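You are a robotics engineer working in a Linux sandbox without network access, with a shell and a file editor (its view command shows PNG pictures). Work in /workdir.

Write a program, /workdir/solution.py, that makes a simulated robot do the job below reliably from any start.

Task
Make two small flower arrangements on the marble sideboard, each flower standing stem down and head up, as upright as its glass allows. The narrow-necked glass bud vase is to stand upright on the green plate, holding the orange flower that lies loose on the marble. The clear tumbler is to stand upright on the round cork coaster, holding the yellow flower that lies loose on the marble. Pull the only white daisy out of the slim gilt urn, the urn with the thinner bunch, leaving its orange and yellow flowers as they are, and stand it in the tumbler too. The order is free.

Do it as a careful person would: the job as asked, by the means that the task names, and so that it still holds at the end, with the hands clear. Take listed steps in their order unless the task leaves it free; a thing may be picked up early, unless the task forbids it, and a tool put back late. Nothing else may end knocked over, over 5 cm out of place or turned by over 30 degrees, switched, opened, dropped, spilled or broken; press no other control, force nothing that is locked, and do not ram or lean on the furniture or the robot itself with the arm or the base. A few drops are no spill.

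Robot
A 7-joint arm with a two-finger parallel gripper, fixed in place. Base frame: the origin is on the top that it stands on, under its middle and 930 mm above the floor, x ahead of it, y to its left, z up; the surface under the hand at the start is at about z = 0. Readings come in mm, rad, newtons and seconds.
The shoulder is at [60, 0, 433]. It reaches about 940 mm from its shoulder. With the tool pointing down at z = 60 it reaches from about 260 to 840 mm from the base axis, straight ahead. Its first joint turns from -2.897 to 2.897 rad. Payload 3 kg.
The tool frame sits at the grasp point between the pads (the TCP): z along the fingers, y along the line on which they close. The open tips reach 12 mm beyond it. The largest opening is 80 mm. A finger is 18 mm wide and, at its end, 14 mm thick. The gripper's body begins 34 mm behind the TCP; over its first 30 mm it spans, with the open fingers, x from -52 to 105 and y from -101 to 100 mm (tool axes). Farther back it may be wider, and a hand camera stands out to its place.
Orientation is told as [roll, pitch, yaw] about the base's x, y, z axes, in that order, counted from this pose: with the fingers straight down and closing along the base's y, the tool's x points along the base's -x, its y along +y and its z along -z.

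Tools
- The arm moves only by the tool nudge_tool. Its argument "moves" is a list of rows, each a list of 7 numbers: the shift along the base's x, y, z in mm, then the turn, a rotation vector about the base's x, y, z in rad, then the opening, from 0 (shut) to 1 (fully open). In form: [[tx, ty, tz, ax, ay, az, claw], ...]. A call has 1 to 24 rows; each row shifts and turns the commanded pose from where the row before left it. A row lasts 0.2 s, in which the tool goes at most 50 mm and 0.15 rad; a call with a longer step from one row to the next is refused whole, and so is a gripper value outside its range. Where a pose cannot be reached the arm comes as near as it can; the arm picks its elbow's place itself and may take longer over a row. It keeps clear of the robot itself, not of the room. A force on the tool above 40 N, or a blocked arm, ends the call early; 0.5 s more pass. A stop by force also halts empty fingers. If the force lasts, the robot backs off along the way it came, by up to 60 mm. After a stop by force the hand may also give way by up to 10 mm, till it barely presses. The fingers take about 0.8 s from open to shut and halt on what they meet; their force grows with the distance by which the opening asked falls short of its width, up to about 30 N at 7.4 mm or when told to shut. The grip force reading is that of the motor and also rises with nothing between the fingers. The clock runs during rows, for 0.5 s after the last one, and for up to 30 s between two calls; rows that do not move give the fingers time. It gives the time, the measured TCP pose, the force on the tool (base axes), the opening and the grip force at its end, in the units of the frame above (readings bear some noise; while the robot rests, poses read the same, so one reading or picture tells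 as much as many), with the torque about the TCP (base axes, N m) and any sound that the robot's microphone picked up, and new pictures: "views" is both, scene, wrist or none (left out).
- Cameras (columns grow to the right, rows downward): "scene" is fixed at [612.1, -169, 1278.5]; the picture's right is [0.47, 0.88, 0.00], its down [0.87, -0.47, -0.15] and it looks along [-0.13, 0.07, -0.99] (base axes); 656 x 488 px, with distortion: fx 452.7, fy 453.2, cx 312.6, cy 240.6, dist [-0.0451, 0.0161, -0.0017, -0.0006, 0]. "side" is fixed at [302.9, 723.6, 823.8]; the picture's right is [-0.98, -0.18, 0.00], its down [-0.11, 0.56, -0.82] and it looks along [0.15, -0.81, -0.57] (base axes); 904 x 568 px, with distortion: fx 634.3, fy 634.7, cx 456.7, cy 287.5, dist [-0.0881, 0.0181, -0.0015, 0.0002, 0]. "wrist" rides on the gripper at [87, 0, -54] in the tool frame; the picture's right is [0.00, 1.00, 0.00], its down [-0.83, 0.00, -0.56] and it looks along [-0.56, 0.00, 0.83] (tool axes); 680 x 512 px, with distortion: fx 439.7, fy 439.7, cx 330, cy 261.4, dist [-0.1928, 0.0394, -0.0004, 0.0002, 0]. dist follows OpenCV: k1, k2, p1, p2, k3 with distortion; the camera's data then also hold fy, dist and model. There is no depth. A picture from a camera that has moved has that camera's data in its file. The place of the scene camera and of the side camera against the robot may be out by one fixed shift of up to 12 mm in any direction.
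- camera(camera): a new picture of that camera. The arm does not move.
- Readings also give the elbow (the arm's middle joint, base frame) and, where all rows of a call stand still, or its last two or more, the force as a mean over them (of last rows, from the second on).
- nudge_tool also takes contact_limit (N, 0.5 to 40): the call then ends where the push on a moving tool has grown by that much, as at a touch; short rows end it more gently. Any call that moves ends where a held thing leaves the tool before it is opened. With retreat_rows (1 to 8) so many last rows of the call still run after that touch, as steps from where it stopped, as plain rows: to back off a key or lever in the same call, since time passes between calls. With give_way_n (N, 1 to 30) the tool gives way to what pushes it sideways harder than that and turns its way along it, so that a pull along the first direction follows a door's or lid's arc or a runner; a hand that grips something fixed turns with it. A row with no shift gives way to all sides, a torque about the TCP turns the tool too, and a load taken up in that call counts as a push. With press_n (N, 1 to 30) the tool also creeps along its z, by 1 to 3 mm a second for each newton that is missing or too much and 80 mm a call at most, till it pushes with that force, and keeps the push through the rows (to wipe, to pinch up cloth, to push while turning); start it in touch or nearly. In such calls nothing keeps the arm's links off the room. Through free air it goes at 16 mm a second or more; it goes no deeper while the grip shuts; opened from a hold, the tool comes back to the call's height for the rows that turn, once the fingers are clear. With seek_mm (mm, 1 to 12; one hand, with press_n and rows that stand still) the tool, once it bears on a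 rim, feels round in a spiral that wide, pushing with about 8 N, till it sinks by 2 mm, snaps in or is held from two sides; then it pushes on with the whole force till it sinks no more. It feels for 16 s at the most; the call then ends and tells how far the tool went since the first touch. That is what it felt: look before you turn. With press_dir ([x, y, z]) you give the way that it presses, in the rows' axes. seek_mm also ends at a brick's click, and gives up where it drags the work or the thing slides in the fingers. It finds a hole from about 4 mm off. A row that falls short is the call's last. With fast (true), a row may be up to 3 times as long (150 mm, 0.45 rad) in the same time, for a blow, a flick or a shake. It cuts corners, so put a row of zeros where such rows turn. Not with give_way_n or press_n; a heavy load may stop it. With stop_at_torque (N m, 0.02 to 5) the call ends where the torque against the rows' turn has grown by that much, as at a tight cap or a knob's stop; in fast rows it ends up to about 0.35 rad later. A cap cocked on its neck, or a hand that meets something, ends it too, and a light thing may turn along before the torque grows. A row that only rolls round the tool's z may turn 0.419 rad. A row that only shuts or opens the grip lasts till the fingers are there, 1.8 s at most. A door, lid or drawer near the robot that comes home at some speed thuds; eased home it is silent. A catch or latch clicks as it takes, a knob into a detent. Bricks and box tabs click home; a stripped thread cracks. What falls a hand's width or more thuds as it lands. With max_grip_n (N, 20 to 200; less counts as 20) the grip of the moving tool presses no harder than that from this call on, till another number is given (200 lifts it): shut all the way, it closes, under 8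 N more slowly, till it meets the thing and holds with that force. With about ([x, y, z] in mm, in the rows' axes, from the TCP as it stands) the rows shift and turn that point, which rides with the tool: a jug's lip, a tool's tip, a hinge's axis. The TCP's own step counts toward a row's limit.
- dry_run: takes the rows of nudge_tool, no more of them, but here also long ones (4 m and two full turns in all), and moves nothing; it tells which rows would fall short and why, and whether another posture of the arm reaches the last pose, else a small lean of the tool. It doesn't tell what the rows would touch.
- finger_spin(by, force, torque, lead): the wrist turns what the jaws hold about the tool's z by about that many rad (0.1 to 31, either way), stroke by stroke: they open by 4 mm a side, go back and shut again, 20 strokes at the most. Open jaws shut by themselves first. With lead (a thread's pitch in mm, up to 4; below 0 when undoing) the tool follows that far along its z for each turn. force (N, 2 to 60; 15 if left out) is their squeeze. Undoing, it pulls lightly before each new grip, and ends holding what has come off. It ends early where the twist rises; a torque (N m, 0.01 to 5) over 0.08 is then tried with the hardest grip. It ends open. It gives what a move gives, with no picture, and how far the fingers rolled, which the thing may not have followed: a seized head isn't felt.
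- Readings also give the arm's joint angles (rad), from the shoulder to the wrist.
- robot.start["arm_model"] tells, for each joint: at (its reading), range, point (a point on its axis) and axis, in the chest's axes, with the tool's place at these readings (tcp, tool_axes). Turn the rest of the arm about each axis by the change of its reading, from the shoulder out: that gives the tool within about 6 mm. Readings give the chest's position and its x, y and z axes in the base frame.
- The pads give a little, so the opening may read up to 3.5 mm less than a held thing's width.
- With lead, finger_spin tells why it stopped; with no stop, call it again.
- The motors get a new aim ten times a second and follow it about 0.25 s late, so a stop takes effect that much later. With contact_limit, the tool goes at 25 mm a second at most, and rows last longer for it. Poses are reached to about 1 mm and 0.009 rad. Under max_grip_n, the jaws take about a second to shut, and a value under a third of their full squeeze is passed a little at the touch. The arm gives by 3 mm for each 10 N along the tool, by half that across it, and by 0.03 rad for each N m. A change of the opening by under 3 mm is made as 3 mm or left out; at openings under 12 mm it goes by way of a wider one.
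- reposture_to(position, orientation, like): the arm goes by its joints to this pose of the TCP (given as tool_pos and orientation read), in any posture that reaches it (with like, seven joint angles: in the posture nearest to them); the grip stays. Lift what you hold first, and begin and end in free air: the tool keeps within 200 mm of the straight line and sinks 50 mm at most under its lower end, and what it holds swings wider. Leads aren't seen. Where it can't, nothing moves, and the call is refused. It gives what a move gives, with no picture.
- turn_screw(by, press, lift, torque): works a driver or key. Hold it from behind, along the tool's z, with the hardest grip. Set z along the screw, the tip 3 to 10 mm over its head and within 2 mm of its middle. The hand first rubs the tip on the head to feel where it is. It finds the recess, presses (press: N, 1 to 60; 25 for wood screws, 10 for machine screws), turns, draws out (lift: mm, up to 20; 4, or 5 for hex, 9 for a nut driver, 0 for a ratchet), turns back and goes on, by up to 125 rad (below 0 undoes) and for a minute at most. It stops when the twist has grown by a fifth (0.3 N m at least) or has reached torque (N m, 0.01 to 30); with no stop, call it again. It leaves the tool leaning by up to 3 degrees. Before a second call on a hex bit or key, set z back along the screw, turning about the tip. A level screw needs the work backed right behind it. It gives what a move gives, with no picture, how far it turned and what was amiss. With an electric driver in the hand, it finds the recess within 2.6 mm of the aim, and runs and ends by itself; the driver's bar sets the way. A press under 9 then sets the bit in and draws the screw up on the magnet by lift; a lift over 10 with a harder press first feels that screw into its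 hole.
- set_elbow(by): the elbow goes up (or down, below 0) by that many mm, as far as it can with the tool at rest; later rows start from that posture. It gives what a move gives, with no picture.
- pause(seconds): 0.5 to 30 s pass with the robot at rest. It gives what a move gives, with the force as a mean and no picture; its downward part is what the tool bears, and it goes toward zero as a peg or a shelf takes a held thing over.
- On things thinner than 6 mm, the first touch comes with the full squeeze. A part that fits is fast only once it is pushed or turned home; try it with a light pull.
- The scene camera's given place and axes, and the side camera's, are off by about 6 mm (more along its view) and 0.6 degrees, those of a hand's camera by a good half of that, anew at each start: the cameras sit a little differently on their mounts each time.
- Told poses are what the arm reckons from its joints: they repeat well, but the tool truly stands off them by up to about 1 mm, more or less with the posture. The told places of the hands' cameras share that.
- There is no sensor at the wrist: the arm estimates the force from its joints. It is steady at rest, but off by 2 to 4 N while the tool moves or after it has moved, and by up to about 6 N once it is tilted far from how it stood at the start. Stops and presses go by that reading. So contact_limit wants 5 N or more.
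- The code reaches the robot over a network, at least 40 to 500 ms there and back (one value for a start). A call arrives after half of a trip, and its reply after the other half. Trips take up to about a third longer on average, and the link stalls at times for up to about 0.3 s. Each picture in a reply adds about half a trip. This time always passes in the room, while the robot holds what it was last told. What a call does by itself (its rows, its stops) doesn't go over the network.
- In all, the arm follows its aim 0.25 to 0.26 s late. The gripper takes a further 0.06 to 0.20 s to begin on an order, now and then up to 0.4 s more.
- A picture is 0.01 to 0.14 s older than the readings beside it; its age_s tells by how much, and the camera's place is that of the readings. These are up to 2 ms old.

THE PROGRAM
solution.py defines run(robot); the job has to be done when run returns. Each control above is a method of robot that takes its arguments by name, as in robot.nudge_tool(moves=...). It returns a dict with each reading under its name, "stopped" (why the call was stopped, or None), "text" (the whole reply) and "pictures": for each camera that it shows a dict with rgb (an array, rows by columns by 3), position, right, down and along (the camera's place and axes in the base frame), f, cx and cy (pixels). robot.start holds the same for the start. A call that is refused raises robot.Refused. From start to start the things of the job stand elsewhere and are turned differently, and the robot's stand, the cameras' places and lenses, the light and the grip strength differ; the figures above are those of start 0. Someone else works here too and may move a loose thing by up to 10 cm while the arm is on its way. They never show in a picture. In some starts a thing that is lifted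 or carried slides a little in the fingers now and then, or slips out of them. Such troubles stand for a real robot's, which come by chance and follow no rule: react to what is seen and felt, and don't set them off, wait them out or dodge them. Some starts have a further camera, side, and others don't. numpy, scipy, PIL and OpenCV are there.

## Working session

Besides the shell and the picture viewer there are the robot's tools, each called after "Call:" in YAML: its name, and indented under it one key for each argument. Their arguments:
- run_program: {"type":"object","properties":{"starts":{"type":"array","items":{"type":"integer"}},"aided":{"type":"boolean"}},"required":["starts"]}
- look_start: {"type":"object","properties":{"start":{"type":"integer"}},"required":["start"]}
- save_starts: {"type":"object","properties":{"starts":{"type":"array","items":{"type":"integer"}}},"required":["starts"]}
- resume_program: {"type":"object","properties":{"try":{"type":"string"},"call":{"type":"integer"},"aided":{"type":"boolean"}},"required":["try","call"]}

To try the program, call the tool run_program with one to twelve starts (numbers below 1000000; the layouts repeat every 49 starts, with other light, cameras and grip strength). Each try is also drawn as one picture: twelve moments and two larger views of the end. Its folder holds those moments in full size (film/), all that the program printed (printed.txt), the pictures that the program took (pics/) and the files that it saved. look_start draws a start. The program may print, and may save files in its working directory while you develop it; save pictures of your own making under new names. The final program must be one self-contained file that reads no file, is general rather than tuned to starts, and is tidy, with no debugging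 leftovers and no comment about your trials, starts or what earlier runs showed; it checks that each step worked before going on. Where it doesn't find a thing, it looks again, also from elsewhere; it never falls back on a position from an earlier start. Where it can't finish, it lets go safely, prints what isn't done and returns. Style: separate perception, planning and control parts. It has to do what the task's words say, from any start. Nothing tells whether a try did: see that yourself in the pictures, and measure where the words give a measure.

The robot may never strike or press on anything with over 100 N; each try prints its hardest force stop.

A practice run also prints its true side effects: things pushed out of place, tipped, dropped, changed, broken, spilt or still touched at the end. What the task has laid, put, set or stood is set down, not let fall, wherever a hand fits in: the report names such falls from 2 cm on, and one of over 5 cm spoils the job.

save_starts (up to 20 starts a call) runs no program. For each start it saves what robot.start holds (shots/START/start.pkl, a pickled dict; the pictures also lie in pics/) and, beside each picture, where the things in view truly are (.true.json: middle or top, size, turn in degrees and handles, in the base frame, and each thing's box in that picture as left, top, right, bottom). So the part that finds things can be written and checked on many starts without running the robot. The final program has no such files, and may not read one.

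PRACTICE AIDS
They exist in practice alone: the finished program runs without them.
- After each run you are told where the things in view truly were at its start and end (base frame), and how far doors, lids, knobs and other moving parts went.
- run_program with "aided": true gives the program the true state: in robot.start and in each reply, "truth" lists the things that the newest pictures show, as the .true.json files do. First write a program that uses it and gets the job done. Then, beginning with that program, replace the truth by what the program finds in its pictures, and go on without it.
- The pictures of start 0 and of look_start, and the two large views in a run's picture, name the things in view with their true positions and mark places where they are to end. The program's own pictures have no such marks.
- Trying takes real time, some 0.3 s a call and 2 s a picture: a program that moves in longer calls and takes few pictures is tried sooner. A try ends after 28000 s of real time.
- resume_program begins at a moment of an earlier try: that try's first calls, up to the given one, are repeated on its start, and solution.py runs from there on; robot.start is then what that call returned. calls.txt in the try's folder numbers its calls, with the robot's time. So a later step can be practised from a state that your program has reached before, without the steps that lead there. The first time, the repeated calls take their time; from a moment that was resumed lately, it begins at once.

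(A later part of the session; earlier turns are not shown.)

View /workdir/runs/063_start151/film.png

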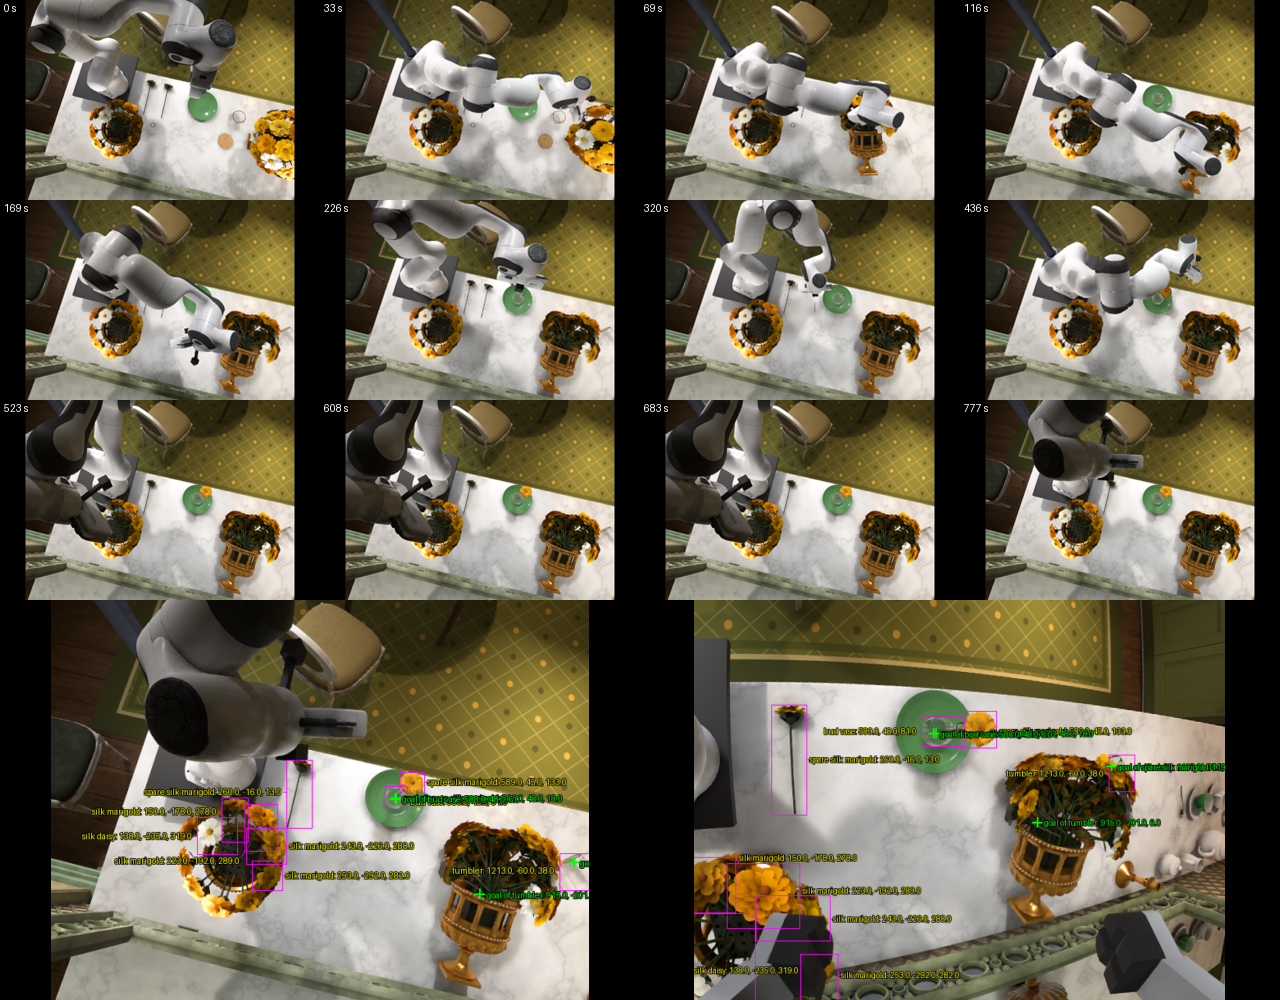

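```bash
cd /workdir && cat src/50_job.py
```

```text
# =============================================================================
# The job: going places and looking
# =============================================================================

# Tilts of the line of sight, each with its cost.
FROM_ABOVE = ((0.0, 0.0), (0.3, 0.2), (0.6, 1.0))
STEEPLY = ((0.3, 0.0), (0.55, 0.3), (0.8, 1.0))
ASLANT = ((0.8, 0.0), (0.6, 0.5), (1.0, 0.5))
SPARE_LOOKS = 2


def required(plan, what):
    if plan is None:
        raise Setback(f'no way was found to {what}')
    return plan


class Looker:
    """Takes the arm along free ways, and to where its camera sees what has to be measured."""

    def __init__(self, robot):
        self.arm, self.observer = Arm(robot), Observer()
        self.layout = self.observer.layout
        self.load = NO_LOAD     # balls that cover what is in the hand
        self.flower = None      # a flower in the hand, in the tool frame
        self.inspected = set()  # the glasses that were seen closely since the hand last took or left anything
        self.rough_marble = find_marble([self.view('scene')]) or Marble(heading(np.pi / 2), 0.0)

    @property
    def marble(self):
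        return self.layout.marble or self.rough_marble

    @property
    def hand(self):
        return Hand(max(self.arm.asked_opening, 5.0), self.load)

    @property
    def knows_room(self):
        return len(self.layout.urns) == 2

    @property
    def room(self):
        return room_of(self.layout) if self.knows_room else blind_room(self.marble)

    def begin(self, manoeuvre, what):
        """Takes the arm to the posture in which a manoeuvre begins."""
        goal = required(manoeuvre, what).joints
        over = self.layout.marble if self.layout.held else None
        self.arm.travel(required(find_way(self.arm.joints, goal, self.room, self.hand, over), what))
        return manoeuvre

    def view(self, camera='wrist'):
        view = View(self.arm.picture(camera), self.observer.mount if camera == 'wrist' else None)
        in_hand = self.flower.moved(self.arm.pose).outline() if self.flower else []
        return view.without(robot_outline(self.arm.joints, self.arm.opening) + in_hand)

    def look(self, target, distance, tilts, ignore=(), unlike=()):
        raised = SIGHT_PAST_BLOOM if self.layout.held else SIGHT_PAST_FINGERS
        for farther in (1.0, 1.3, 1.7):
            options = look_options(self.layout, target, distance * farther, self.hand, tilts, ignore, unlike, raised)
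            if plan := cheapest(options, self.arm.joints):
                break
        self.begin(plan, 'a place to look from')
        return self.view()

    def go_to_lookout(self, aside):
        pose = lookout_pose(bearing(self.marble.along) + aside)
        self.begin(cheapest([Manoeuvre([Leg(pose, self.room, self.hand)])], self.arm.joints), 'a lookout')

    def surveys(self):
        """Sets of pictures of the whole marble: from the lookouts, then from nearer and from other sides."""
        if not self.knows_room:
            pose = self.arm.pose
            self.arm.move([make_pose(pose[:3, :3], heading(bearing(pose[:3, 3])) * 330 + UP * 680)], 40.0)
        views = []
        for lookouts in ((-0.7, 0.0), (0.45, -0.35)):
            if not views or not self.knows_room:
                for aside in lookouts:
                    self.go_to_lookout(aside)
                    views += [self.view()] if views else [self.view(), self.view('scene')]
                yield views
        for tilts in (STEEPLY, ASLANT) if self.knows_room else ():
            marble = self.marble
            for ahead in (250.0, 500.0, 750.0):
                target, views = marble.along * ahead + marble.outward * (marble.front - 0.45 * MARBLE_DEPTH), []
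                for _ in range(2):
                    views.append(self.look(target + UP * 60, 480.0, tilts, unlike=views))
                yield views

    def search(self, _):
        """Looks for all that is missing."""
        observer, all_views = self.observer, []
        for views in self.surveys():
            observer.survey(views)
            all_views += views
            if not observer.missing:
                return
        observer.search_aslant(all_views)
        if observer.missing:
            raise Setback('not found: ' + ', '.join(thing.name for thing in observer.missing))

    def locate(self, thing, looks, rise=0.0, distance=250.0, tilts=STEEPLY):
        """Measures a round thing in so many close looks, with more from elsewhere if it doesn't show or has moved."""
        layout, views, good = self.layout, [], []
        while len(good) < looks:
            if len(views) >= looks + SPARE_LOOKS:
                self.observer.forget(thing, *layout.kinds_in(thing))
                raise Setback(f'the {thing.name} is not where it was')
            place, contents = layout.places[thing], layout.kinds_in(thing)
            target = place + UP * (thing.height + rise)
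            views.append(self.look(target, distance, tilts, [thing, SWAY, *contents], views))
            if self.observer.spot(thing, views[-1], SHIFTED):
                shift = at_height(layout.places[thing] - place, 0)
                good = (good if norm(shift) < CLOSE_BY else []) + views[-1:]
                for kind in contents:
                    layout.flowers[kind] = Flower(kind, shifted(layout.flowers[kind].frame, shift))
        return good

    def study(self, kind, holder, views):
        """Measures a flower in two pictures, or more from elsewhere, and gives them; none if it doesn't show."""
        views = list(views)
        while len(views) < 2 or not self.observer.measure_flower(kind, views, holder):
            if len(views) >= 2 + SPARE_LOOKS:
                self.observer.forget(kind, *[SLIM_URN] * (holder is SLIM_URN))
                return []
            flower = self.layout.flowers[kind]
            if holder is SLIM_URN:
                views.append(self.look(flower.head, 230.0, ASLANT if views else STEEPLY, [kind, holder], views))
            elif holder:
                views.append(self.look(flower.at(150), 330.0, ASLANT, [kind, holder, SWAY], views))
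            else:
                views.append(self.look(flower.at(125), 330.0, FROM_ABOVE, [kind], views))
        return views

    def inspect(self, glass):
        """Measures a glass, its support and the flowers in it from two sides."""
        layout = self.layout
        kinds = [kind for kind in (DAISY, YELLOW, ORANGE) if kind in layout.kinds_in(glass)]
        views = self.locate(glass, 2, 150.0 - glass.height, 380.0, ASLANT) if kinds else self.locate(glass, 2)
        support = SUPPORT[glass]
        if layout.is_done(glass) and not any([self.observer.spot(support, view) for view in views]):
            self.locate(support, 1)
        try:
            lost = [kind.name for kind in kinds if not self.study(kind, glass, views)]
        finally:
            self.observer.forget(*[SWAY] * (glass is TUMBLER))
        if lost:
            raise Setback(f'not seen in the {glass.name}: ' + ', '.join(lost))
        self.inspected.add(glass)


# =============================================================================
# The job: taking and leaving things
# =============================================================================

TOUCH_RANGE = 7.0       # how much higher or lower than planned a thing may come to rest


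class Handler(Looker):
    """Picks up and sets down glasses and flowers, and checks each stage."""

    def __init__(self, robot):
        super().__init__(robot)
        self.way_out = []       # poses that lead the hand out of where it is
        self.failed = []        # the first poses of the picks that have come to nothing since the last good one
        self.glass_frame = self.riders = None   # a held glass and the flowers in it, in the tool frame
        self.origin = self.tracker = None       # where a held glass stood; what follows a held flower

    @property
    def foot(self):
        """Where the foot of the held glass is."""
        return (self.arm.pose @ self.glass_frame)[:3, 3]

    def begin_pick(self, plan, thing):
        what = f'take the {thing.name}'
        self.failed.append(required(plan, what).poses[0])
        return self.begin(plan, what).poses

    def take(self, thing, load):
        self.arm.set_opening(0.0)
        self.inspected.clear()
        if not self.arm.grips:
            raise Setback(f'the fingers missed the {thing.name}')
        self.layout.held, self.load, self.failed = thing, load, []
        self.observer.forget(*self.layout.kinds_in(thing), thing)

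    def let_go(self, opening):
        self.arm.set_opening(opening)
        self.layout.held, self.load, self.flower, self.tracker = None, NO_LOAD, None, None

    def back_out(self):
        """After a setback: opens the hand if nothing is in it, and leaves the way it came."""
        if self.arm.asked_opening == 0 and not (self.layout.held and self.arm.grips):
            self.let_go(APPROACH_OPENING.get(self.layout.held, STEM_OPENING))
        self.arm.glide(self.way_out, 8.0, BUMP_FORCE)
        self.way_out = []

    def pick_glass(self, glass):
        arm, layout, support = self.arm, self.layout, SUPPORT[glass]
        arm.set_opening(APPROACH_OPENING[glass])
        self.locate(support, 1, tilts=FROM_ABOVE, distance=330.0)
        self.inspect(glass)
        if layout.is_done(glass):
            return
        planned = layout.places[glass]
        pick = plan_glass_pick(layout, glass, layout.places[support] + UP * support.floor, arm.joints, self.failed)
        self.way_out, grip = self.begin_pick(pick, glass)[:1], pick.note
        arm.set_opening(grip.opening)
        for stretch in (grip.poses[1:2], grip.poses[2:]):
            if not self.observer.spot(glass, self.view(), SHIFTED) or level_gap(layout.places[glass], planned) > 12:
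                raise Setback(f'the {glass.name} has moved')
            self.way_out.insert(0, arm.pose)
            arm.move([shifted(pose, layout.places[glass] - planned) for pose in stretch], 6.0, BUMP_FORCE + grip.push)
        self.origin, self.glass_frame = layout.places[glass], held_frame(grip, planned)
        self.riders = [layout.flowers[kind].in_frame(arm.pose) for kind in layout.kinds_in(glass)]
        self.take(glass, glass_load(layout, glass, shifted(grip.upright, self.origin - planned)))
        self.way_out = []
        arm.move([shifted(arm.pose, UP * 20)], 8.0)

    def carry_glass(self, glass, goal):
        arm = self.arm
        carries = glass_carries(self.layout, glass, self.glass_frame, self.load, arm.pose, goal)
        arm.move(required(cheapest(carries, arm.joints, stay=True), f'carry the {glass.name}').poses[1:-3], 20.0)
        if not arm.grips:
            raise Setback(f'the {glass.name} has slipped')

    def lower_glass(self, glass):
        """Sets the held glass down where it is, and leaves it."""
        arm, layout, foot = self.arm, self.layout, self.foot
        place = at_height(foot, layout.surface(foot))
        if not arm.touch(shifted(arm.pose, place - foot - UP * 2 * TOUCH_RANGE)):
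            raise Setback(f'the {glass.name} met nothing to stand on')
        self.let_go(APPROACH_OPENING[glass])
        layout.places[glass] = place
        layout.flowers.update({rider.kind: rider.moved(arm.pose) for rider in self.riders})
        far, near = glass_approach(glass, arm.pose)
        self.way_out = [far]
        arm.move([near, far], 10.0)
        self.way_out = []
        self.observer.spot(glass, self.view())

    def place_glass(self, glass):
        support = SUPPORT[glass]
        self.carry_glass(glass, self.layout.places[support] + UP * support.floor)
        view = self.view()
        if not self.observer.lies_still(support, view):
            if not self.observer.spot(support, view, SHIFTED):
                self.observer.forget(support)
            if not self.layout.knows(support) or level_gap(self.layout.places[support], self.foot) > 6:
                raise Setback(f'the {support.name} has moved')
        self.lower_glass(glass)

    def put_glass_back(self, glass):
        self.carry_glass(glass, self.origin)
        self.lower_glass(glass)

    def pick_flower(self, kind):
        arm, layout = self.arm, self.layout
        arm.set_opening(STEM_OPENING)
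        holder = layout.holder_of(layout.flowers[kind])
        views = self.study(kind, holder, [])
        if not views:
            raise Setback(f'the {kind.name} is not where it was')
        if layout.is_done(kind):
            return
        planned = layout.flowers[kind]
        pick = plan_flower_pick(layout, planned, arm.joints, self.failed)
        if pick is None and holder is not SLIM_URN:
            self.rescue_flower(planned)
            return
        poses = self.begin_pick(pick, kind)
        views.append(self.view())
        if not self.observer.shows_flower(planned, views[-1]) or not self.observer.measure_flower(kind, views, holder):
            raise Setback(f'the {kind.name} has moved')
        poses = realigned(poses, planned, layout.flowers[kind])
        held, view = self.grip_stem(layout.flowers[kind], poses), self.view()
        self.flower = pinched(held)
        self.tracker = HeadTracker(view, arm.pose, self.flower)
        self.lift_flower(poses)

    def rescue_flower(self, flower):
        """Takes a flower wherever the hand fits; so held, it has to be laid down and picked up anew."""
        poses = self.begin_pick(plan_flower_rescue(self.layout, flower, self.arm.joints, self.failed), flower.kind)
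        self.flower = self.grip_stem(flower, poses)
        self.lift_flower(poses)

    def grip_stem(self, flower, poses):
        """Shuts the hand on a flower, and gives that in the tool frame."""
        self.way_out = poses[:1]
        self.arm.move(poses[:2], 5.0, BUMP_FORCE)
        if (holder := self.layout.holder_of(flower)) in SUPPORT:
            self.observer.disturb(holder)
        held = flower.in_frame(self.arm.pose)
        self.take(flower.kind, flower_load(held))
        return held

    def lift_flower(self, poses):
        self.way_out = poses[2:]
        self.arm.move(poses[2:3], 6.0)
        self.way_out = poses[3:]
        self.arm.move(poses[3:], 15.0)
        self.way_out = []

    def follow_flower(self):
        """Measures anew how the held flower sits between the fingers."""
        flower = self.tracker.follow(self.view())
        if flower is None or not self.arm.grips:
            raise Setback(f'the {self.layout.held.name} has slipped')
        self.flower, self.load = flower, flower_load(flower)

    def steer(self, stance, stage):
        """Takes the held flower to a stage of its insertion, and again if it slid on the way or came short."""
        for _ in range(4):
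            goal = insertion(self.layout, self.flower, stance).poses[stage]
            stem = self.flower.at([0.0, self.flower.kind.hold])
            if np.abs(to_base(goal, stem) - to_base(self.arm.pose, stem)).max() < 1.8:
                break
            self.arm.move([goal], 4.0, BUMP_FORCE)
            self.follow_flower()

    def approach_glass(self, kind):
        """Brings the held flower above its glass, and tells how it is to stand there."""
        layout, glass = self.layout, GLASS_FOR[kind]
        self.follow_flower()
        self.locate(glass, 1, distance=340.0 if layout.kinds_in(glass) else 290.0)
        self.follow_flower()
        stance = self.begin(plan_insertion(layout, self.flower, self.arm.joints), f'the {glass.name}').note
        self.follow_flower()
        self.steer(stance, 0)
        return stance

    def seat_flower(self, kind, stance):
        """Lowers the held flower into its glass, eases it against the wall, and stands its tip on the floor."""
        arm = self.arm
        self.observer.disturb(GLASS_FOR[kind])
        for stage in (1, 2):
            self.way_out.insert(0, arm.pose)
            self.steer(stance, stage)
        down = insertion(self.layout, self.flower, stance).poses[-1]
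        if kind is DAISY:   # so slanting a stem would turn in the fingers before the floor is felt
            arm.move([down], 1.0, BUMP_FORCE)
        else:
            arm.move([shifted(down, UP * HOVER)], 1.0, BUMP_FORCE)
            if not arm.touch(shifted(down, -UP * 2 * TOUCH_RANGE), 1.0):
                raise Setback(f'the {kind.name} met no floor')
        self.follow_flower()

    def insert_flower(self, kind):
        self.seat_flower(kind, self.approach_glass(kind))
        self.leave_flower(kind)

    def leave_flower(self, kind):
        """Lets go of a flower in its glass, and takes the hand away."""
        arm, layout = self.arm, self.layout
        layout.flowers[kind] = self.flower.moved(arm.pose)
        self.let_go(FULL_OPENING)
        self.way_out = []
        retreat = cheapest(retreats(layout, kind, arm.pose), arm.joints, stay=True)
        if GLASS_FOR[kind] is TUMBLER:
            layout.places[SWAY] = layout.places[TUMBLER]
        arm.move(retreat.poses[1:] if retreat else [shifted(arm.pose, -arm.pose[:3, 2] * 60)], 12.0)

    def lay_flower_down(self, kind):
        arm = self.arm
        poses = self.begin(plan_lay_down(self.layout, self.flower, arm.joints), f'lay the {kind.name} down').poses
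        self.way_out = poses[2:]
        arm.touch(shifted(poses[1], -UP * 3))
        self.layout.flowers[kind] = self.flower.moved(arm.pose)
        self.let_go(STEM_OPENING)
        self.back_out()

    def lower_flower(self, _):
        """The last resort: lets go of a flower once it has met whatever is below it."""
        above = self.arm.pose
        self.arm.touch(make_pose(above[:3, :3], at_height(above[:3, 3], RESTING_HEAD)))
        self.let_go(STEM_OPENING)
        self.arm.glide([above], 10.0, BUMP_FORCE)


# =============================================================================
# The job: choosing the next step
# =============================================================================

MOST_STEPS = 80
MOST_TAKES = {TUMBLER: 5, VASE: 5, DAISY: 6, YELLOW: 8, ORANGE: 6}


class Job(Handler):
    """Does whatever the layout still lacks, step by step, till all is seen to be in place."""

    def __init__(self, robot):
        super().__init__(robot)
        self.takes = Counter()      # how often each thing was in the hand
        self.tries = Counter()      # of each step, since the hand last took or left anything

    def wanted_steps(self):
        """The steps that would help, the most pressing first: a method, its thing, and how often to try it."""
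        layout, held, missing = self.layout, self.layout.held, frozenset(self.observer.missing)
        if held in SUPPORT:
            steps = [(self.place_glass, held, 3)] * layout.knows(SUPPORT[held])
            return steps + [(self.put_glass_back, held, 1), (self.lower_glass, held, 2)]
        if held:
            step = (self.insert_flower, held, 3) if layout.knows(GLASS_FOR[held]) else (self.search, missing, 1)
            return [step] * bool(self.tracker) + [(self.lay_flower_down, held, 2), (self.lower_flower, held, 1)]
        steps = [(self.inspect, TUMBLER, 2)] * (layout.knows(SWAY) and layout.knows(TUMBLER))
        steps += [(self.search, missing, 2)] * bool(missing)
        if not self.knows_room:
            return steps
        to_take = [thing for thing, most in MOST_TAKES.items()
                   if layout.knows(thing) and not layout.is_done(thing) and self.takes[thing] < most]
        steps += [(self.pick_glass, glass, 5) for glass in SUPPORT if glass in to_take and layout.knows(SUPPORT[glass])]
        steps += [(self.pick_flower, kind, 5) if glass in self.inspected else (self.inspect, glass, 2)
                  for kind, glass in GLASS_FOR.items() if kind in to_take and layout.is_done(glass)]
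        unseen = [glass for glass in SUPPORT if layout.knows(glass) and glass not in self.inspected]
        return steps + [(self.inspect, glass, 2) for glass in unseen]

    def next_step(self):
        for method, thing, most in self.wanted_steps():
            if self.tries[method, thing] < most:
                return method, thing
        return None

    def attempt(self, method, thing):
        """Runs a step and counts it, unless it is a look that succeeds."""
        held = self.layout.held
        self.tries[method, thing] += 1
        try:
            method(thing)
            if method in (self.inspect, self.search):
                del self.tries[method, thing]
        except (Setback, self.arm.robot.Refused) as setback:
            print(f'Setback: {setback}.')
            self.back_out()
        if self.layout.held is not held:
            self.takes[self.layout.held] += 1
            self.tries.clear()

    def run(self):
        for count in range(2 * MOST_STEPS):
            step = self.next_step()
            if step is None or (count >= MOST_STEPS and not self.layout.held):
                break
            self.attempt(*step)
        self.let_go(FULL_OPENING)
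        self.attempt(self.go_to_lookout, 0.0)
        undone = [f'the {thing.name} does not stand upright {"on" if thing in SUPPORT else "in"} the {goal.name}'
                  for thing, goal in {**SUPPORT, **GLASS_FOR}.items() if not self.layout.is_done(thing)]
        print('Not done: ' + '; '.join(undone) + '.' if undone else 'Both arrangements are made.')


def run(robot):
    Job(robot).run()
```

```bash
cd /workdir && cat x/devwrap.py | head -150; cat lg.py; cat src/15_things.py | sed -n 1,110p
```

```text
# ---- development logging ----
import pickle, sys, time, traceback
np.set_printoptions(precision=1,suppress=True,linewidth=220)
_out=open('dev.txt','w'); _log=[]; _true={}; _J=[None]
def print(*a):
    _out.write(' '.join(str(x) for x in a)+'\n'); _out.flush()
def _t(): return _J[0].arm.reading['time_s']
def _truth(r):
    t=r.get('truth') if hasattr(r,'get') else None
    return [] if t is None else t['things'] if isinstance(t,dict) else t
_KEEP=('bud vase','tumbler','side plate','coaster','silk daisy','spare silk marigold')
_pic=Arm.picture
def _picture(self,camera):
    p=_pic(self,camera); f=sys._getframe(2); names=[]
    while f and f.f_code.co_name not in('_attempt','run'): names.append(f.f_code.co_name); f=f.f_back
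    names=[n for n in names if n not in('attempt','wrapped')]
    if _J[0] is None: _J[0]=sys._getframe(1).f_locals['self']
    j=_J[0]; th=[t for t in _truth(self.reading) if t['name'] in _KEEP]
    _log.append(dict(label=f'{len(_log)} '+'<'.join(names[:2]),camera=camera,pose=self.pose,opening=self.opening,joints=self.joints,things=th,t=_t(),
        held=j.layout.held and j.layout.held.name,flower=None if j.flower is None else j.flower.frame,mount=j.observer.mount.error.copy(),
        marble=j.layout.marble and (j.layout.marble.outward,j.layout.marble.front),urns={k.name:v for k,v in j.layout.urns.items()},places={k.name:v for k,v in j.layout.places.items()},flowers={k.name:v.frame for k,v in j.layout.flowers.items()}))
    print(f'   [{_log[-1]["label"]}] t {_t():.0f} open {self.opening}')
    for t in th:
        if t['name'] in _KEEP[:4] and ('centre' in t or t['name'] in _KEEP[2:4]):
            c=np.array(t.get('centre',t.get('top')),float); old=_true.get(t['name']); _true[t['name']]=c
            if j.layout.held and j.layout.held.name==t['name']: print('      true in hand',to_local(self.pose,c),'tilt',t.get('tilt'))
            elif old is not None and level_gap(old,c)>2.5: print('      CHANGED',t['name'],old,'->',c,t.get('tilt'))
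    return p
Arm.picture=_picture
def _wrap(cls,name,show):
    f=getattr(cls,name)
    def wrapped(self,*a,**k):
        r=f(self,*a,**k); show(self,r,*a,**k); return r
    setattr(cls,name,wrapped)
_N={VASE:'bud vase',TUMBLER:'tumbler',PLATE:'side plate',COASTER:'coaster'}
def _deg(f): return round(np.degrees(angle_between(f.axis,UP)),1)
def _near(p):
    th=[t for t in _log[-1]['things'] if 'silk' in t['name'] and 'centre' in t]
    if not th: return ''
    t=min(th,key=lambda t:norm(t['centre']-p)); return f"true tilt {t.get('tilt')} off {p-t['centre']}"
_wrap(Observer,'spot',lambda s,r,thing,view,reach=0: print('      spot',thing.name,r,s.layout.places[thing],'err',(s.layout.places[thing]-_true[_N[thing]])[:2] if _N[thing] in _true else ''))
_wrap(Observer,'lies_still',lambda s,r,*a: print('      lies_still',r))
_wrap(Observer,'shows_flower',lambda s,r,*a: print('      shows_flower',r))
_wrap(FlowerSearch,'best',lambda s,r,*a: print('      match',s.kind.name,s.holder and s.holder.name,len(s.views),f'{r[1]:.2f} {r[2]:.2f}',*(() if r[0] is None else ('tilt',_deg(r[0]),'tip',r[0].tip-(s.layout.floor_of(s.holder)[0] if s.holder else 0),_near(r[0].at(114.5)) if r[2]>.2 else ''))))
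_wrap(HeadTracker,'follow',lambda s,r,*a: print('      track',s.slide*[1,1,57.3,57.3,100],f'{s.matches(a[0],edge_field(a[0],s.held.kind),s.slide[None])[0]:.2f} tilt',r and _deg(r.moved(_J[0].arm.pose)),r and _near(r.moved(_J[0].arm.pose).at(114.5))))
_wrap(Arm,'touch',lambda s,r,*a: print('      touch',r,'short',round(norm(a[0][:3,3]-s.pose[:3,3]),1),s.reading['stopped'],s.reading['ft_force']))
_wrap(Arm,'send',lambda s,r,*a,**k: r and 'as much as was asked' not in r and print('      STOP',s.reading['time_s'],r,s.pose[:3,3],s.reading['ft_force']))
_wrap(Arm,'hop',lambda s,r,*a,**k: r and print('      STOP hop',s.reading['time_s'],r))
_wrap(Looker,'begin',lambda s,r,m,what: (m.cost>2.5 or np.abs(s.arm.joints-m.joints).max()>.15) and print('      begin',what,f'cost {m.cost:.1f} posture off {np.abs(s.arm.joints-m.joints).max():.2f}'))
_att=Job.attempt
def _attempt(self,method,thing):
    print(f'{method.__name__} {getattr(thing,"name","")} t {_t():.0f} cpu {time.process_time():.0f} mount {self.observer.mount.error*[1,1,1,57,57,57]}')
    _att(self,method,thing)
Job.attempt=_attempt
def run(robot):
    j=Job(robot)
    try: j.run()
    except Exception: print(traceback.format_exc())
    finally: print('END t',_t()); pickle.dump(_log,open('log.pkl','wb'))
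import pickle,glob,json,numpy as np,cv2,os
def read(run):
    """log entries of a run with their picture files"""
    log=pickle.load(open(f'{run}/log.pkl','rb'))
    files=[f for f in sorted(glob.glob(f'{run}/pics/*.png'),key=lambda f:int(os.path.basename(f).split('_')[0])) if not os.path.basename(f).startswith('000')]
    assert len(files)>=len(log),(run,len(files),len(log))
    for e,f in zip(log,files):
        e['file']=f; assert e['camera'] in f
    return log
def pick(run,*labels):
    L=read(run); return [e for l in labels for e in L if e['label']==l]
if __name__=='__main__':
    import sys
    from mont import mont
    out,cols,scale=sys.argv[1],int(sys.argv[2]),float(sys.argv[3]); runs=[a for a in sys.argv[4:] if a.startswith('runs/')]; labels=[a for a in sys.argv[4:] if not a.startswith('runs/')]
    es=[e for r in runs for e in pick(r,*labels)]
    mont([e['file'] for e in es],cols,out,scale,[e['file'].split('/')[1][4:]+' '+e['label'] for e in es])
# =============================================================================
# The things and their sizes
# =============================================================================

@dataclass(frozen=True)
class Round:
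    """A round thing, known in pictures by the circle of its upper edge."""
    name: str
    radius: float
    height: float
    floor: float    # height of the face that it carries things on
    rings: tuple    # its outline, as rings: inner, outer, low, high, rounding

    @property
    def depth(self):
        return self.height - self.floor


@dataclass(frozen=True)
class Urn:
    name: str
    looks: tuple    # where petals are, and are not: inner, outer, height, weight
    rings: tuple


@dataclass(frozen=True)
class Kind:
    """A kind of flower. Lengths run along the stem from its tip."""
    name: str
    length: float   # to the middle of the head
    knee: float     # to the bend in the stem
    bend: float
    hold: float     # to where the fingers take it
    most_lean: float    # at which it counts as standing well in its glass

    def points(self, distance):
        """Points of the stem, in the flower's frame."""
        upper = np.maximum(np.asarray(distance, float) - self.knee, 0)
        return np.stack([upper * np.sin(self.bend), 0 * upper, distance - upper * (1 - np.cos(self.bend))], axis=-1)

    def ring(self, distance, radius, count):
        """Points round the upper stem, in the flower's frame."""
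        return self.points(distance) + circle_points(np.zeros(3), radius, count) @ turn([0, 1, 0], self.bend).T


VASE = Round('bud vase', 11.0, 149.7, 12.0, ((0, 15, 0, 68, 20), (0, 0, 60, 138, 14)))
TUMBLER = Round('tumbler', 38.8, 91.2, 12.0, ((0, 38, 0, 90, 3),))
PLATE = Round('green plate', 99.2, 19.5, 6.0, ((0, 96, 0, 4, 3), (75, 97, 0, 17, 3)))
COASTER = Round('cork coaster', 50.3, 3.0, 6.0, ((0, 48, 0, 4, 2),))
SWAY = Round('room that a flower may fall into', 0.0, 0.0, 0.0, ((0, 150, 130, 240, 45),))
SUPPORT = {TUMBLER: COASTER, VASE: PLATE}
OFF_CENTRE = {PLATE: 16.0, COASTER: 13.0}   # how far from its middle a glass may stand
TUMBLER_TAPER, RIM_WIDTH, FOOT_RADIUS = 0.06, 4.5, 32.0

SLIM_URN = Urn('slim urn', ((100, 128, 360, 1.0), (72, 92, 235, 0.8), (142, 165, 350, -0.8), (0, 55, 250, -1.0)),
               ((0, 72, 0, 100, 5), (0, 70, 120, 240, 30), (0, 108, 290, 300, 36), (116, 116, 330, 366, 31)))
FULL_URN = Urn('full urn', ((120, 155, 340, 1.0), (0, 45, 5, 0.7), (190, 220, 340, -0.9), (75, 105, 0, -0.4)),
               ((0, 72, 0, 100, 5), (0, 80, 130, 240, 35), (0, 0, 330, 330, 182)))
HOLDER_FLOOR, HOLDER_TOP, BUNCH_TOP = 184.0, 236.0, 397.0
HOLDER_PLAY = 0.016     # the lean of a stem in its hole of the urn's holder

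ORANGE = Kind('orange flower', 222.0, 120.0, 0.0, 172.0, 0.3)
YELLOW = Kind('yellow flower', 222.0, 120.0, 0.0, 172.0, 0.3)
DAISY = Kind('white daisy', 262.0, 120.0, 0.218, 208.0, 0.77)
GLASS_FOR = {DAISY: TUMBLER, YELLOW: TUMBLER, ORANGE: VASE}
STEM_RADIUS, HEAD_RADIUS = 2.5, 33.0
LEAF_DEPTH = 30.0       # the leaves begin this far below the middle of a head
DISC_RISE, DISC_RADIUS = 4.0, 8.5       # the daisy's yellow disc, above the middle of its head
RESTING_HEAD = 22.5     # the middle of a lying flower's head above the marble
UPENDED_HEAD, UPENDED_RISE = 16.0, (-0.72, -0.5)    # the same for one on its face, and the slope of its stem
MARBLE_DEPTH, WORK_LENGTH = 692.0, 1000.0
MIRROR_FRAME = 62.0     # how far the mirror's frame stands out from the wall
SCONCE_AT = (-690.0, 110.0)     # along the wall from the slim urn, and out from the wall
SCONCE_RING = (0, 290, 590, 1100, 20)


@dataclass
class Flower:
    """A flower's frame has its origin at the tip, z up the stem and x the way that the stem bends."""
    kind: Kind
    frame: np.ndarray

    @classmethod
    def pointing(cls, kind, tip, axis, bend_way):
        return cls(kind, make_pose(tool_axes(axis, np.cross(axis, bend_way)), tip))

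    @property
    def tip(self):
        return self.frame[:3, 3]

    @property
    def axis(self):
        return self.frame[:3, 2]

    @property
    def upper_axis(self):
        return self.axis * np.cos(self.kind.bend) + self.frame[:3, 0] * np.sin(self.kind.bend)

    @property
    def head(self):
        return self.at(self.kind.length)

    def at(self, distance):
        return to_base(self.frame, self.kind.points(distance))

    def moved(self, pose):
        return Flower(self.kind, pose @ self.frame)

    def in_frame(self, pose):
        return self.moved(np.linalg.inv(pose))
```

```bash
cd /workdir && ls runs/063_start151/film runs/063_start151/pics | head -50; cat src/28_observer.py
```

```text
runs/063_start151/film:
00_0s.png
01_33s.png
02_69s.png
03_116s.png
04_169s.png
05_226s.png
06_320s.png
07_436s.png
08_523s.png
09_608s.png
10_683s.png
11_777s.png

runs/063_start151/pics:
000_scene.json
000_scene.png
000_side.json
000_side.png
000_wrist.json
000_wrist.png
001_scene.json
001_scene.png
008_wrist.json
008_wrist.png
009_scene.json
009_scene.png
011_wrist.json
011_wrist.png
019_wrist.json
019_wrist.png
022_wrist.json
022_wrist.png
027_wrist.json
027_wrist.png
031_wrist.json
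031_wrist.png
050_wrist.json
050_wrist.png
052_wrist.json
052_wrist.png
056_wrist.json
056_wrist.png
060_wrist.json
060_wrist.png
062_wrist.json
062_wrist.png
069_wrist.json
069_wrist.png
075_wrist.json
# =============================================================================
# Perception: keeping the layout up to date
# =============================================================================

THINGS = (SLIM_URN, FULL_URN, PLATE, COASTER, VASE, TUMBLER, DAISY, YELLOW, ORANGE)
FROM_AFAR, FROM_NEAR = 0.1, 0.3     # how well a flower's stem has to match
HUE_BETWEEN = 38.5                  # between orange and yellow petals
CLOSE_BY, SHIFTED = 30.0, 130.0     # how far off a thing is looked for: as measured, and as someone may have moved it


def is_plain(circle, thing):
    """Whether a circle can be trusted by itself: veins in the marble may look like a part of the vase's rim."""
    return thing is not VASE or circle.share > 0.72


def may_be(kind, hue):
    """Whether a marigold of some hue may be of a kind; the backs of its petals look redder than their faces."""
    return hue > HUE_BETWEEN - 1.5 if kind is YELLOW else hue < HUE_BETWEEN + 1.5


class Observer:
    """Holds the layout and changes it by what pictures show."""

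    def __init__(self):
        self.layout, self.mount = Layout(), Mount()
        self.sightings, self.close_views = {}, {}   # of each round thing, since it was last touched

    @property
    def missing(self):
        return [thing for thing in THINGS if not self.layout.knows(thing) and thing is not self.layout.held]

    def forget(self, *things):
        layout = self.layout
        for table in (layout.urns, layout.places, layout.flowers, layout.leans, self.sightings, self.close_views):
            for thing in things:
                table.pop(thing, None)

    def disturb(self, glass):
        """Takes note that a glass may be nudged, so that earlier sights no longer tell its exact place."""
        for thing in (glass, SUPPORT[glass]):
            self.sightings.pop(thing, None)

    def past_urns(self, views, up_to=np.inf):
        """Some views without the parts of the urns that are up to so far from the camera."""
        outlines = urn_outlines(self.layout)
        return [view.without(body for body in outlines if norm(body.mean(axis=0) - view.eye) < up_to) for view in views]

    def note(self, thing, view, circle):
        """Takes in one sight of a round thing; the last few sights of it, unmoved, give its place."""
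        places, sightings = self.layout.places, self.sightings.get(thing)
        if view.mount is None:
            places.setdefault(thing, circle.centre - UP * thing.height)
            return
        sight = Sightings(circle.centre[2], [view.told], [unit(to_local(view.pose, circle.centre))])
        if sightings and level_gap(circle.centre, places[thing]) < self.mount.leeway(sightings, sight):
            sightings.poses += sight.poses
            sightings.rays += sight.rays
        else:
            self.sightings[thing] = sight
            self.mount.series += [sight] * (thing is not COASTER)   # its edge has no sharp height
        self.mount.adjust()
        for known, sightings in self.sightings.items():
            hits, weights = sightings.hits(self.mount.pose)
            places[known] = at_height(np.average(hits[-3:], 0, weights[-3:] ** 2), sightings.height - known.height)

    def find_aslant(self, views, places, needed):
        """Takes in the tumbler if so many views show it aslant near one of some places, and tells whether they do."""
        found = LeanSearch(views, self.layout, places).best(needed)
        if found:
            rim, self.layout.leans[TUMBLER] = found
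            self.layout.places[TUMBLER] = rim - UP * TUMBLER.height
            self.disturb(TUMBLER)
        return found is not None

    def spot_aslant(self, view):
        """Measures the tumbler if the last close views show it aslant on the plate's edge, and tells if they do."""
        layout, place = self.layout, self.layout.places[TUMBLER]
        layout.leans.pop(TUMBLER, None)
        by_plate = layout.knows(PLATE) and level_gap(place, layout.places[PLATE]) < PLATE.radius + TUMBLER.height
        if not by_plate or layout.is_done(TUMBLER) or view.mm_per_pixel(place) > 1.1:
            return False
        views = self.close_views[TUMBLER] = self.close_views.get(TUMBLER, [])[-2:] + [view]
        return len(views) > 1 and self.find_aslant(views, [place], len(views))

    def spot(self, thing, view, reach=CLOSE_BY):
        """Measures a round thing within reach of its believed place, and tells whether it was seen."""
        if thing is TUMBLER and self.spot_aslant(view):
            return True
        place = self.layout.places[thing]
        for limit in sorted({CLOSE_BY, reach}):
            before = norm(place + UP * thing.height - view.eye) if limit == CLOSE_BY and thing in SUPPORT else np.inf
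            circle = find_circle(self.past_urns([view], before)[0], thing, self.layout, place, limit)
            if circle and (limit == CLOSE_BY or is_plain(circle, thing)):
                self.note(thing, view, circle)
                return True
        return False

    def lies_still(self, support, view):
        """Whether the colour of a half hidden support fits its believed place about as well as any near it."""
        chart = Chart.around(self.layout.places[support], 3 * support.radius, support.radius / 16)
        colour, seen = chart.lay(view, view.glaze if support is PLATE else view.cork, support.height)
        evidence = ((colour > 0.35) - np.float32(0.35)) * seen
        fit = filtered(evidence, chart.ring(-chart.pitch, 0.94 * support.radius))
        return fit[48, 48] > fit[16:81, 16:81].max() - 0.08

    def search_round(self, thing, views):
        circles = [find_circle(view, thing, self.layout) for view in views]
        found = [(circle, view) for circle, view in zip(circles, views) if circle and is_plain(circle, thing)]
        if found:
            circle, best = max(found, key=lambda pair: pair[0].share + 0.3 * pair[1].trust)
            self.note(thing, best, circle)
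            for view in views:
                if view is not best and view.mount:
                    self.spot(thing, view)

    def search_aslant(self, views):
        """Searches the plate's edge for the tumbler, if that is missing."""
        if TUMBLER in self.missing and self.layout.knows(PLATE):
            edge = circle_points(self.layout.places[PLATE], PLATE.radius, 12)
            self.find_aslant([view for view in self.past_urns(views) if view.mount], edge, 2)

    def match_flower(self, kind, views, holder, least, others, near=None):
        """A flower of some shape in a holder or lying, maybe near a guess, apart from other flowers."""
        if holder is not SLIM_URN:
            heads = [ball_points(other.head, HEAD_RADIUS) for other in others if kind is not DAISY or not holder]
            views = [view.without(heads) for view in self.past_urns(views)]
        layout = self.layout
        about = near.head if near else layout.floor_of(holder)[0] + UP * 180 if holder else layout.marble.along * 450
        search = FlowerSearch(views, layout, kind, holder, about, others)
        if holder:
            guesses = search.standing_guesses()
        else:
            guesses = search.shaken(near.frame[None], 15.0, 5000) if near else search.lying_guesses()
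            guesses = np.concatenate([guesses, search.upended(guesses)]) if len(views) > 1 else guesses
        flower, stem, head = search.best(guesses)
        hidden_stem = holder is SLIM_URN
        return flower if head > least + 0.1 and (stem > least or hidden_stem) else None

    def measure_flower(self, kind, views, holder):
        """Measures a flower from near, in a holder or else lying, and tells whether it was seen."""
        flowers = self.layout.flowers
        others = [flower for flower in flowers.values() if flower.kind is not kind]
        if holder:
            flower = self.match_flower(kind, views, holder, FROM_NEAR, others)
        else:
            flower = (self.match_flower(kind, views, None, FROM_NEAR, others, flowers[kind])
                      or self.match_flower(kind, views[-1:], None, FROM_NEAR, others))
            if flower and kind is not DAISY and not may_be(kind, petal_hue(views, flower)):
                return False
        if flower:
            flowers[kind] = flower
        return flower is not None

    def shows_flower(self, flower, view):
        """Whether a picture from close by shows a flower where it is believed to be."""
        search = FlowerSearch([view], self.layout, flower.kind, self.layout.holder_of(flower), flower.head)
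        stem, head = search.matches(flower.frame[None], 4.0)[:2, 0]
        return head > 0.25 and (stem > 0.2 or flower.kind is DAISY)

    def search_flowers(self, views):
        flowers = self.layout.flowers
        for kind, holder in ((DAISY, SLIM_URN), (DAISY, TUMBLER), (YELLOW, TUMBLER), (ORANGE, VASE), (DAISY, None)):
            if kind in self.missing and (holder is None or self.layout.knows(holder)):
                if flower := self.match_flower(kind, views, holder, FROM_AFAR, flowers.values()):
                    flowers[kind] = flower
        wanted, lying = [kind for kind in (ORANGE, YELLOW) if kind in self.missing], []
        for kind in wanted:
            if flower := self.match_flower(kind, views, None, FROM_AFAR, [*flowers.values(), *lying]):
                lying.append(flower)
        hues = [petal_hue(views, flower) for flower in lying]
        for flower, hue in zip(lying, hues):
            kind = wanted[-1] if hue > (np.mean(hues) if len(hues) == 2 else HUE_BETWEEN) else wanted[0]
            if may_be(kind, hue):
                flowers[kind] = Flower(kind, flower.frame)

    def survey(self, views):
        """Searches some pictures for all that is missing."""
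        layout = self.layout
        layout.marble = layout.marble or find_marble(views)
        for urn in (SLIM_URN, FULL_URN):
            if not layout.knows(urn):
                place = find_urn(views, layout.marble, urn, layout.urns.values()) if layout.marble else None
                if place is None:
                    return
                layout.urns[urn] = place
        for thing in self.missing:
            if isinstance(thing, Round):
                self.search_round(thing, self.past_urns(views))
        self.search_flowers(views)
```

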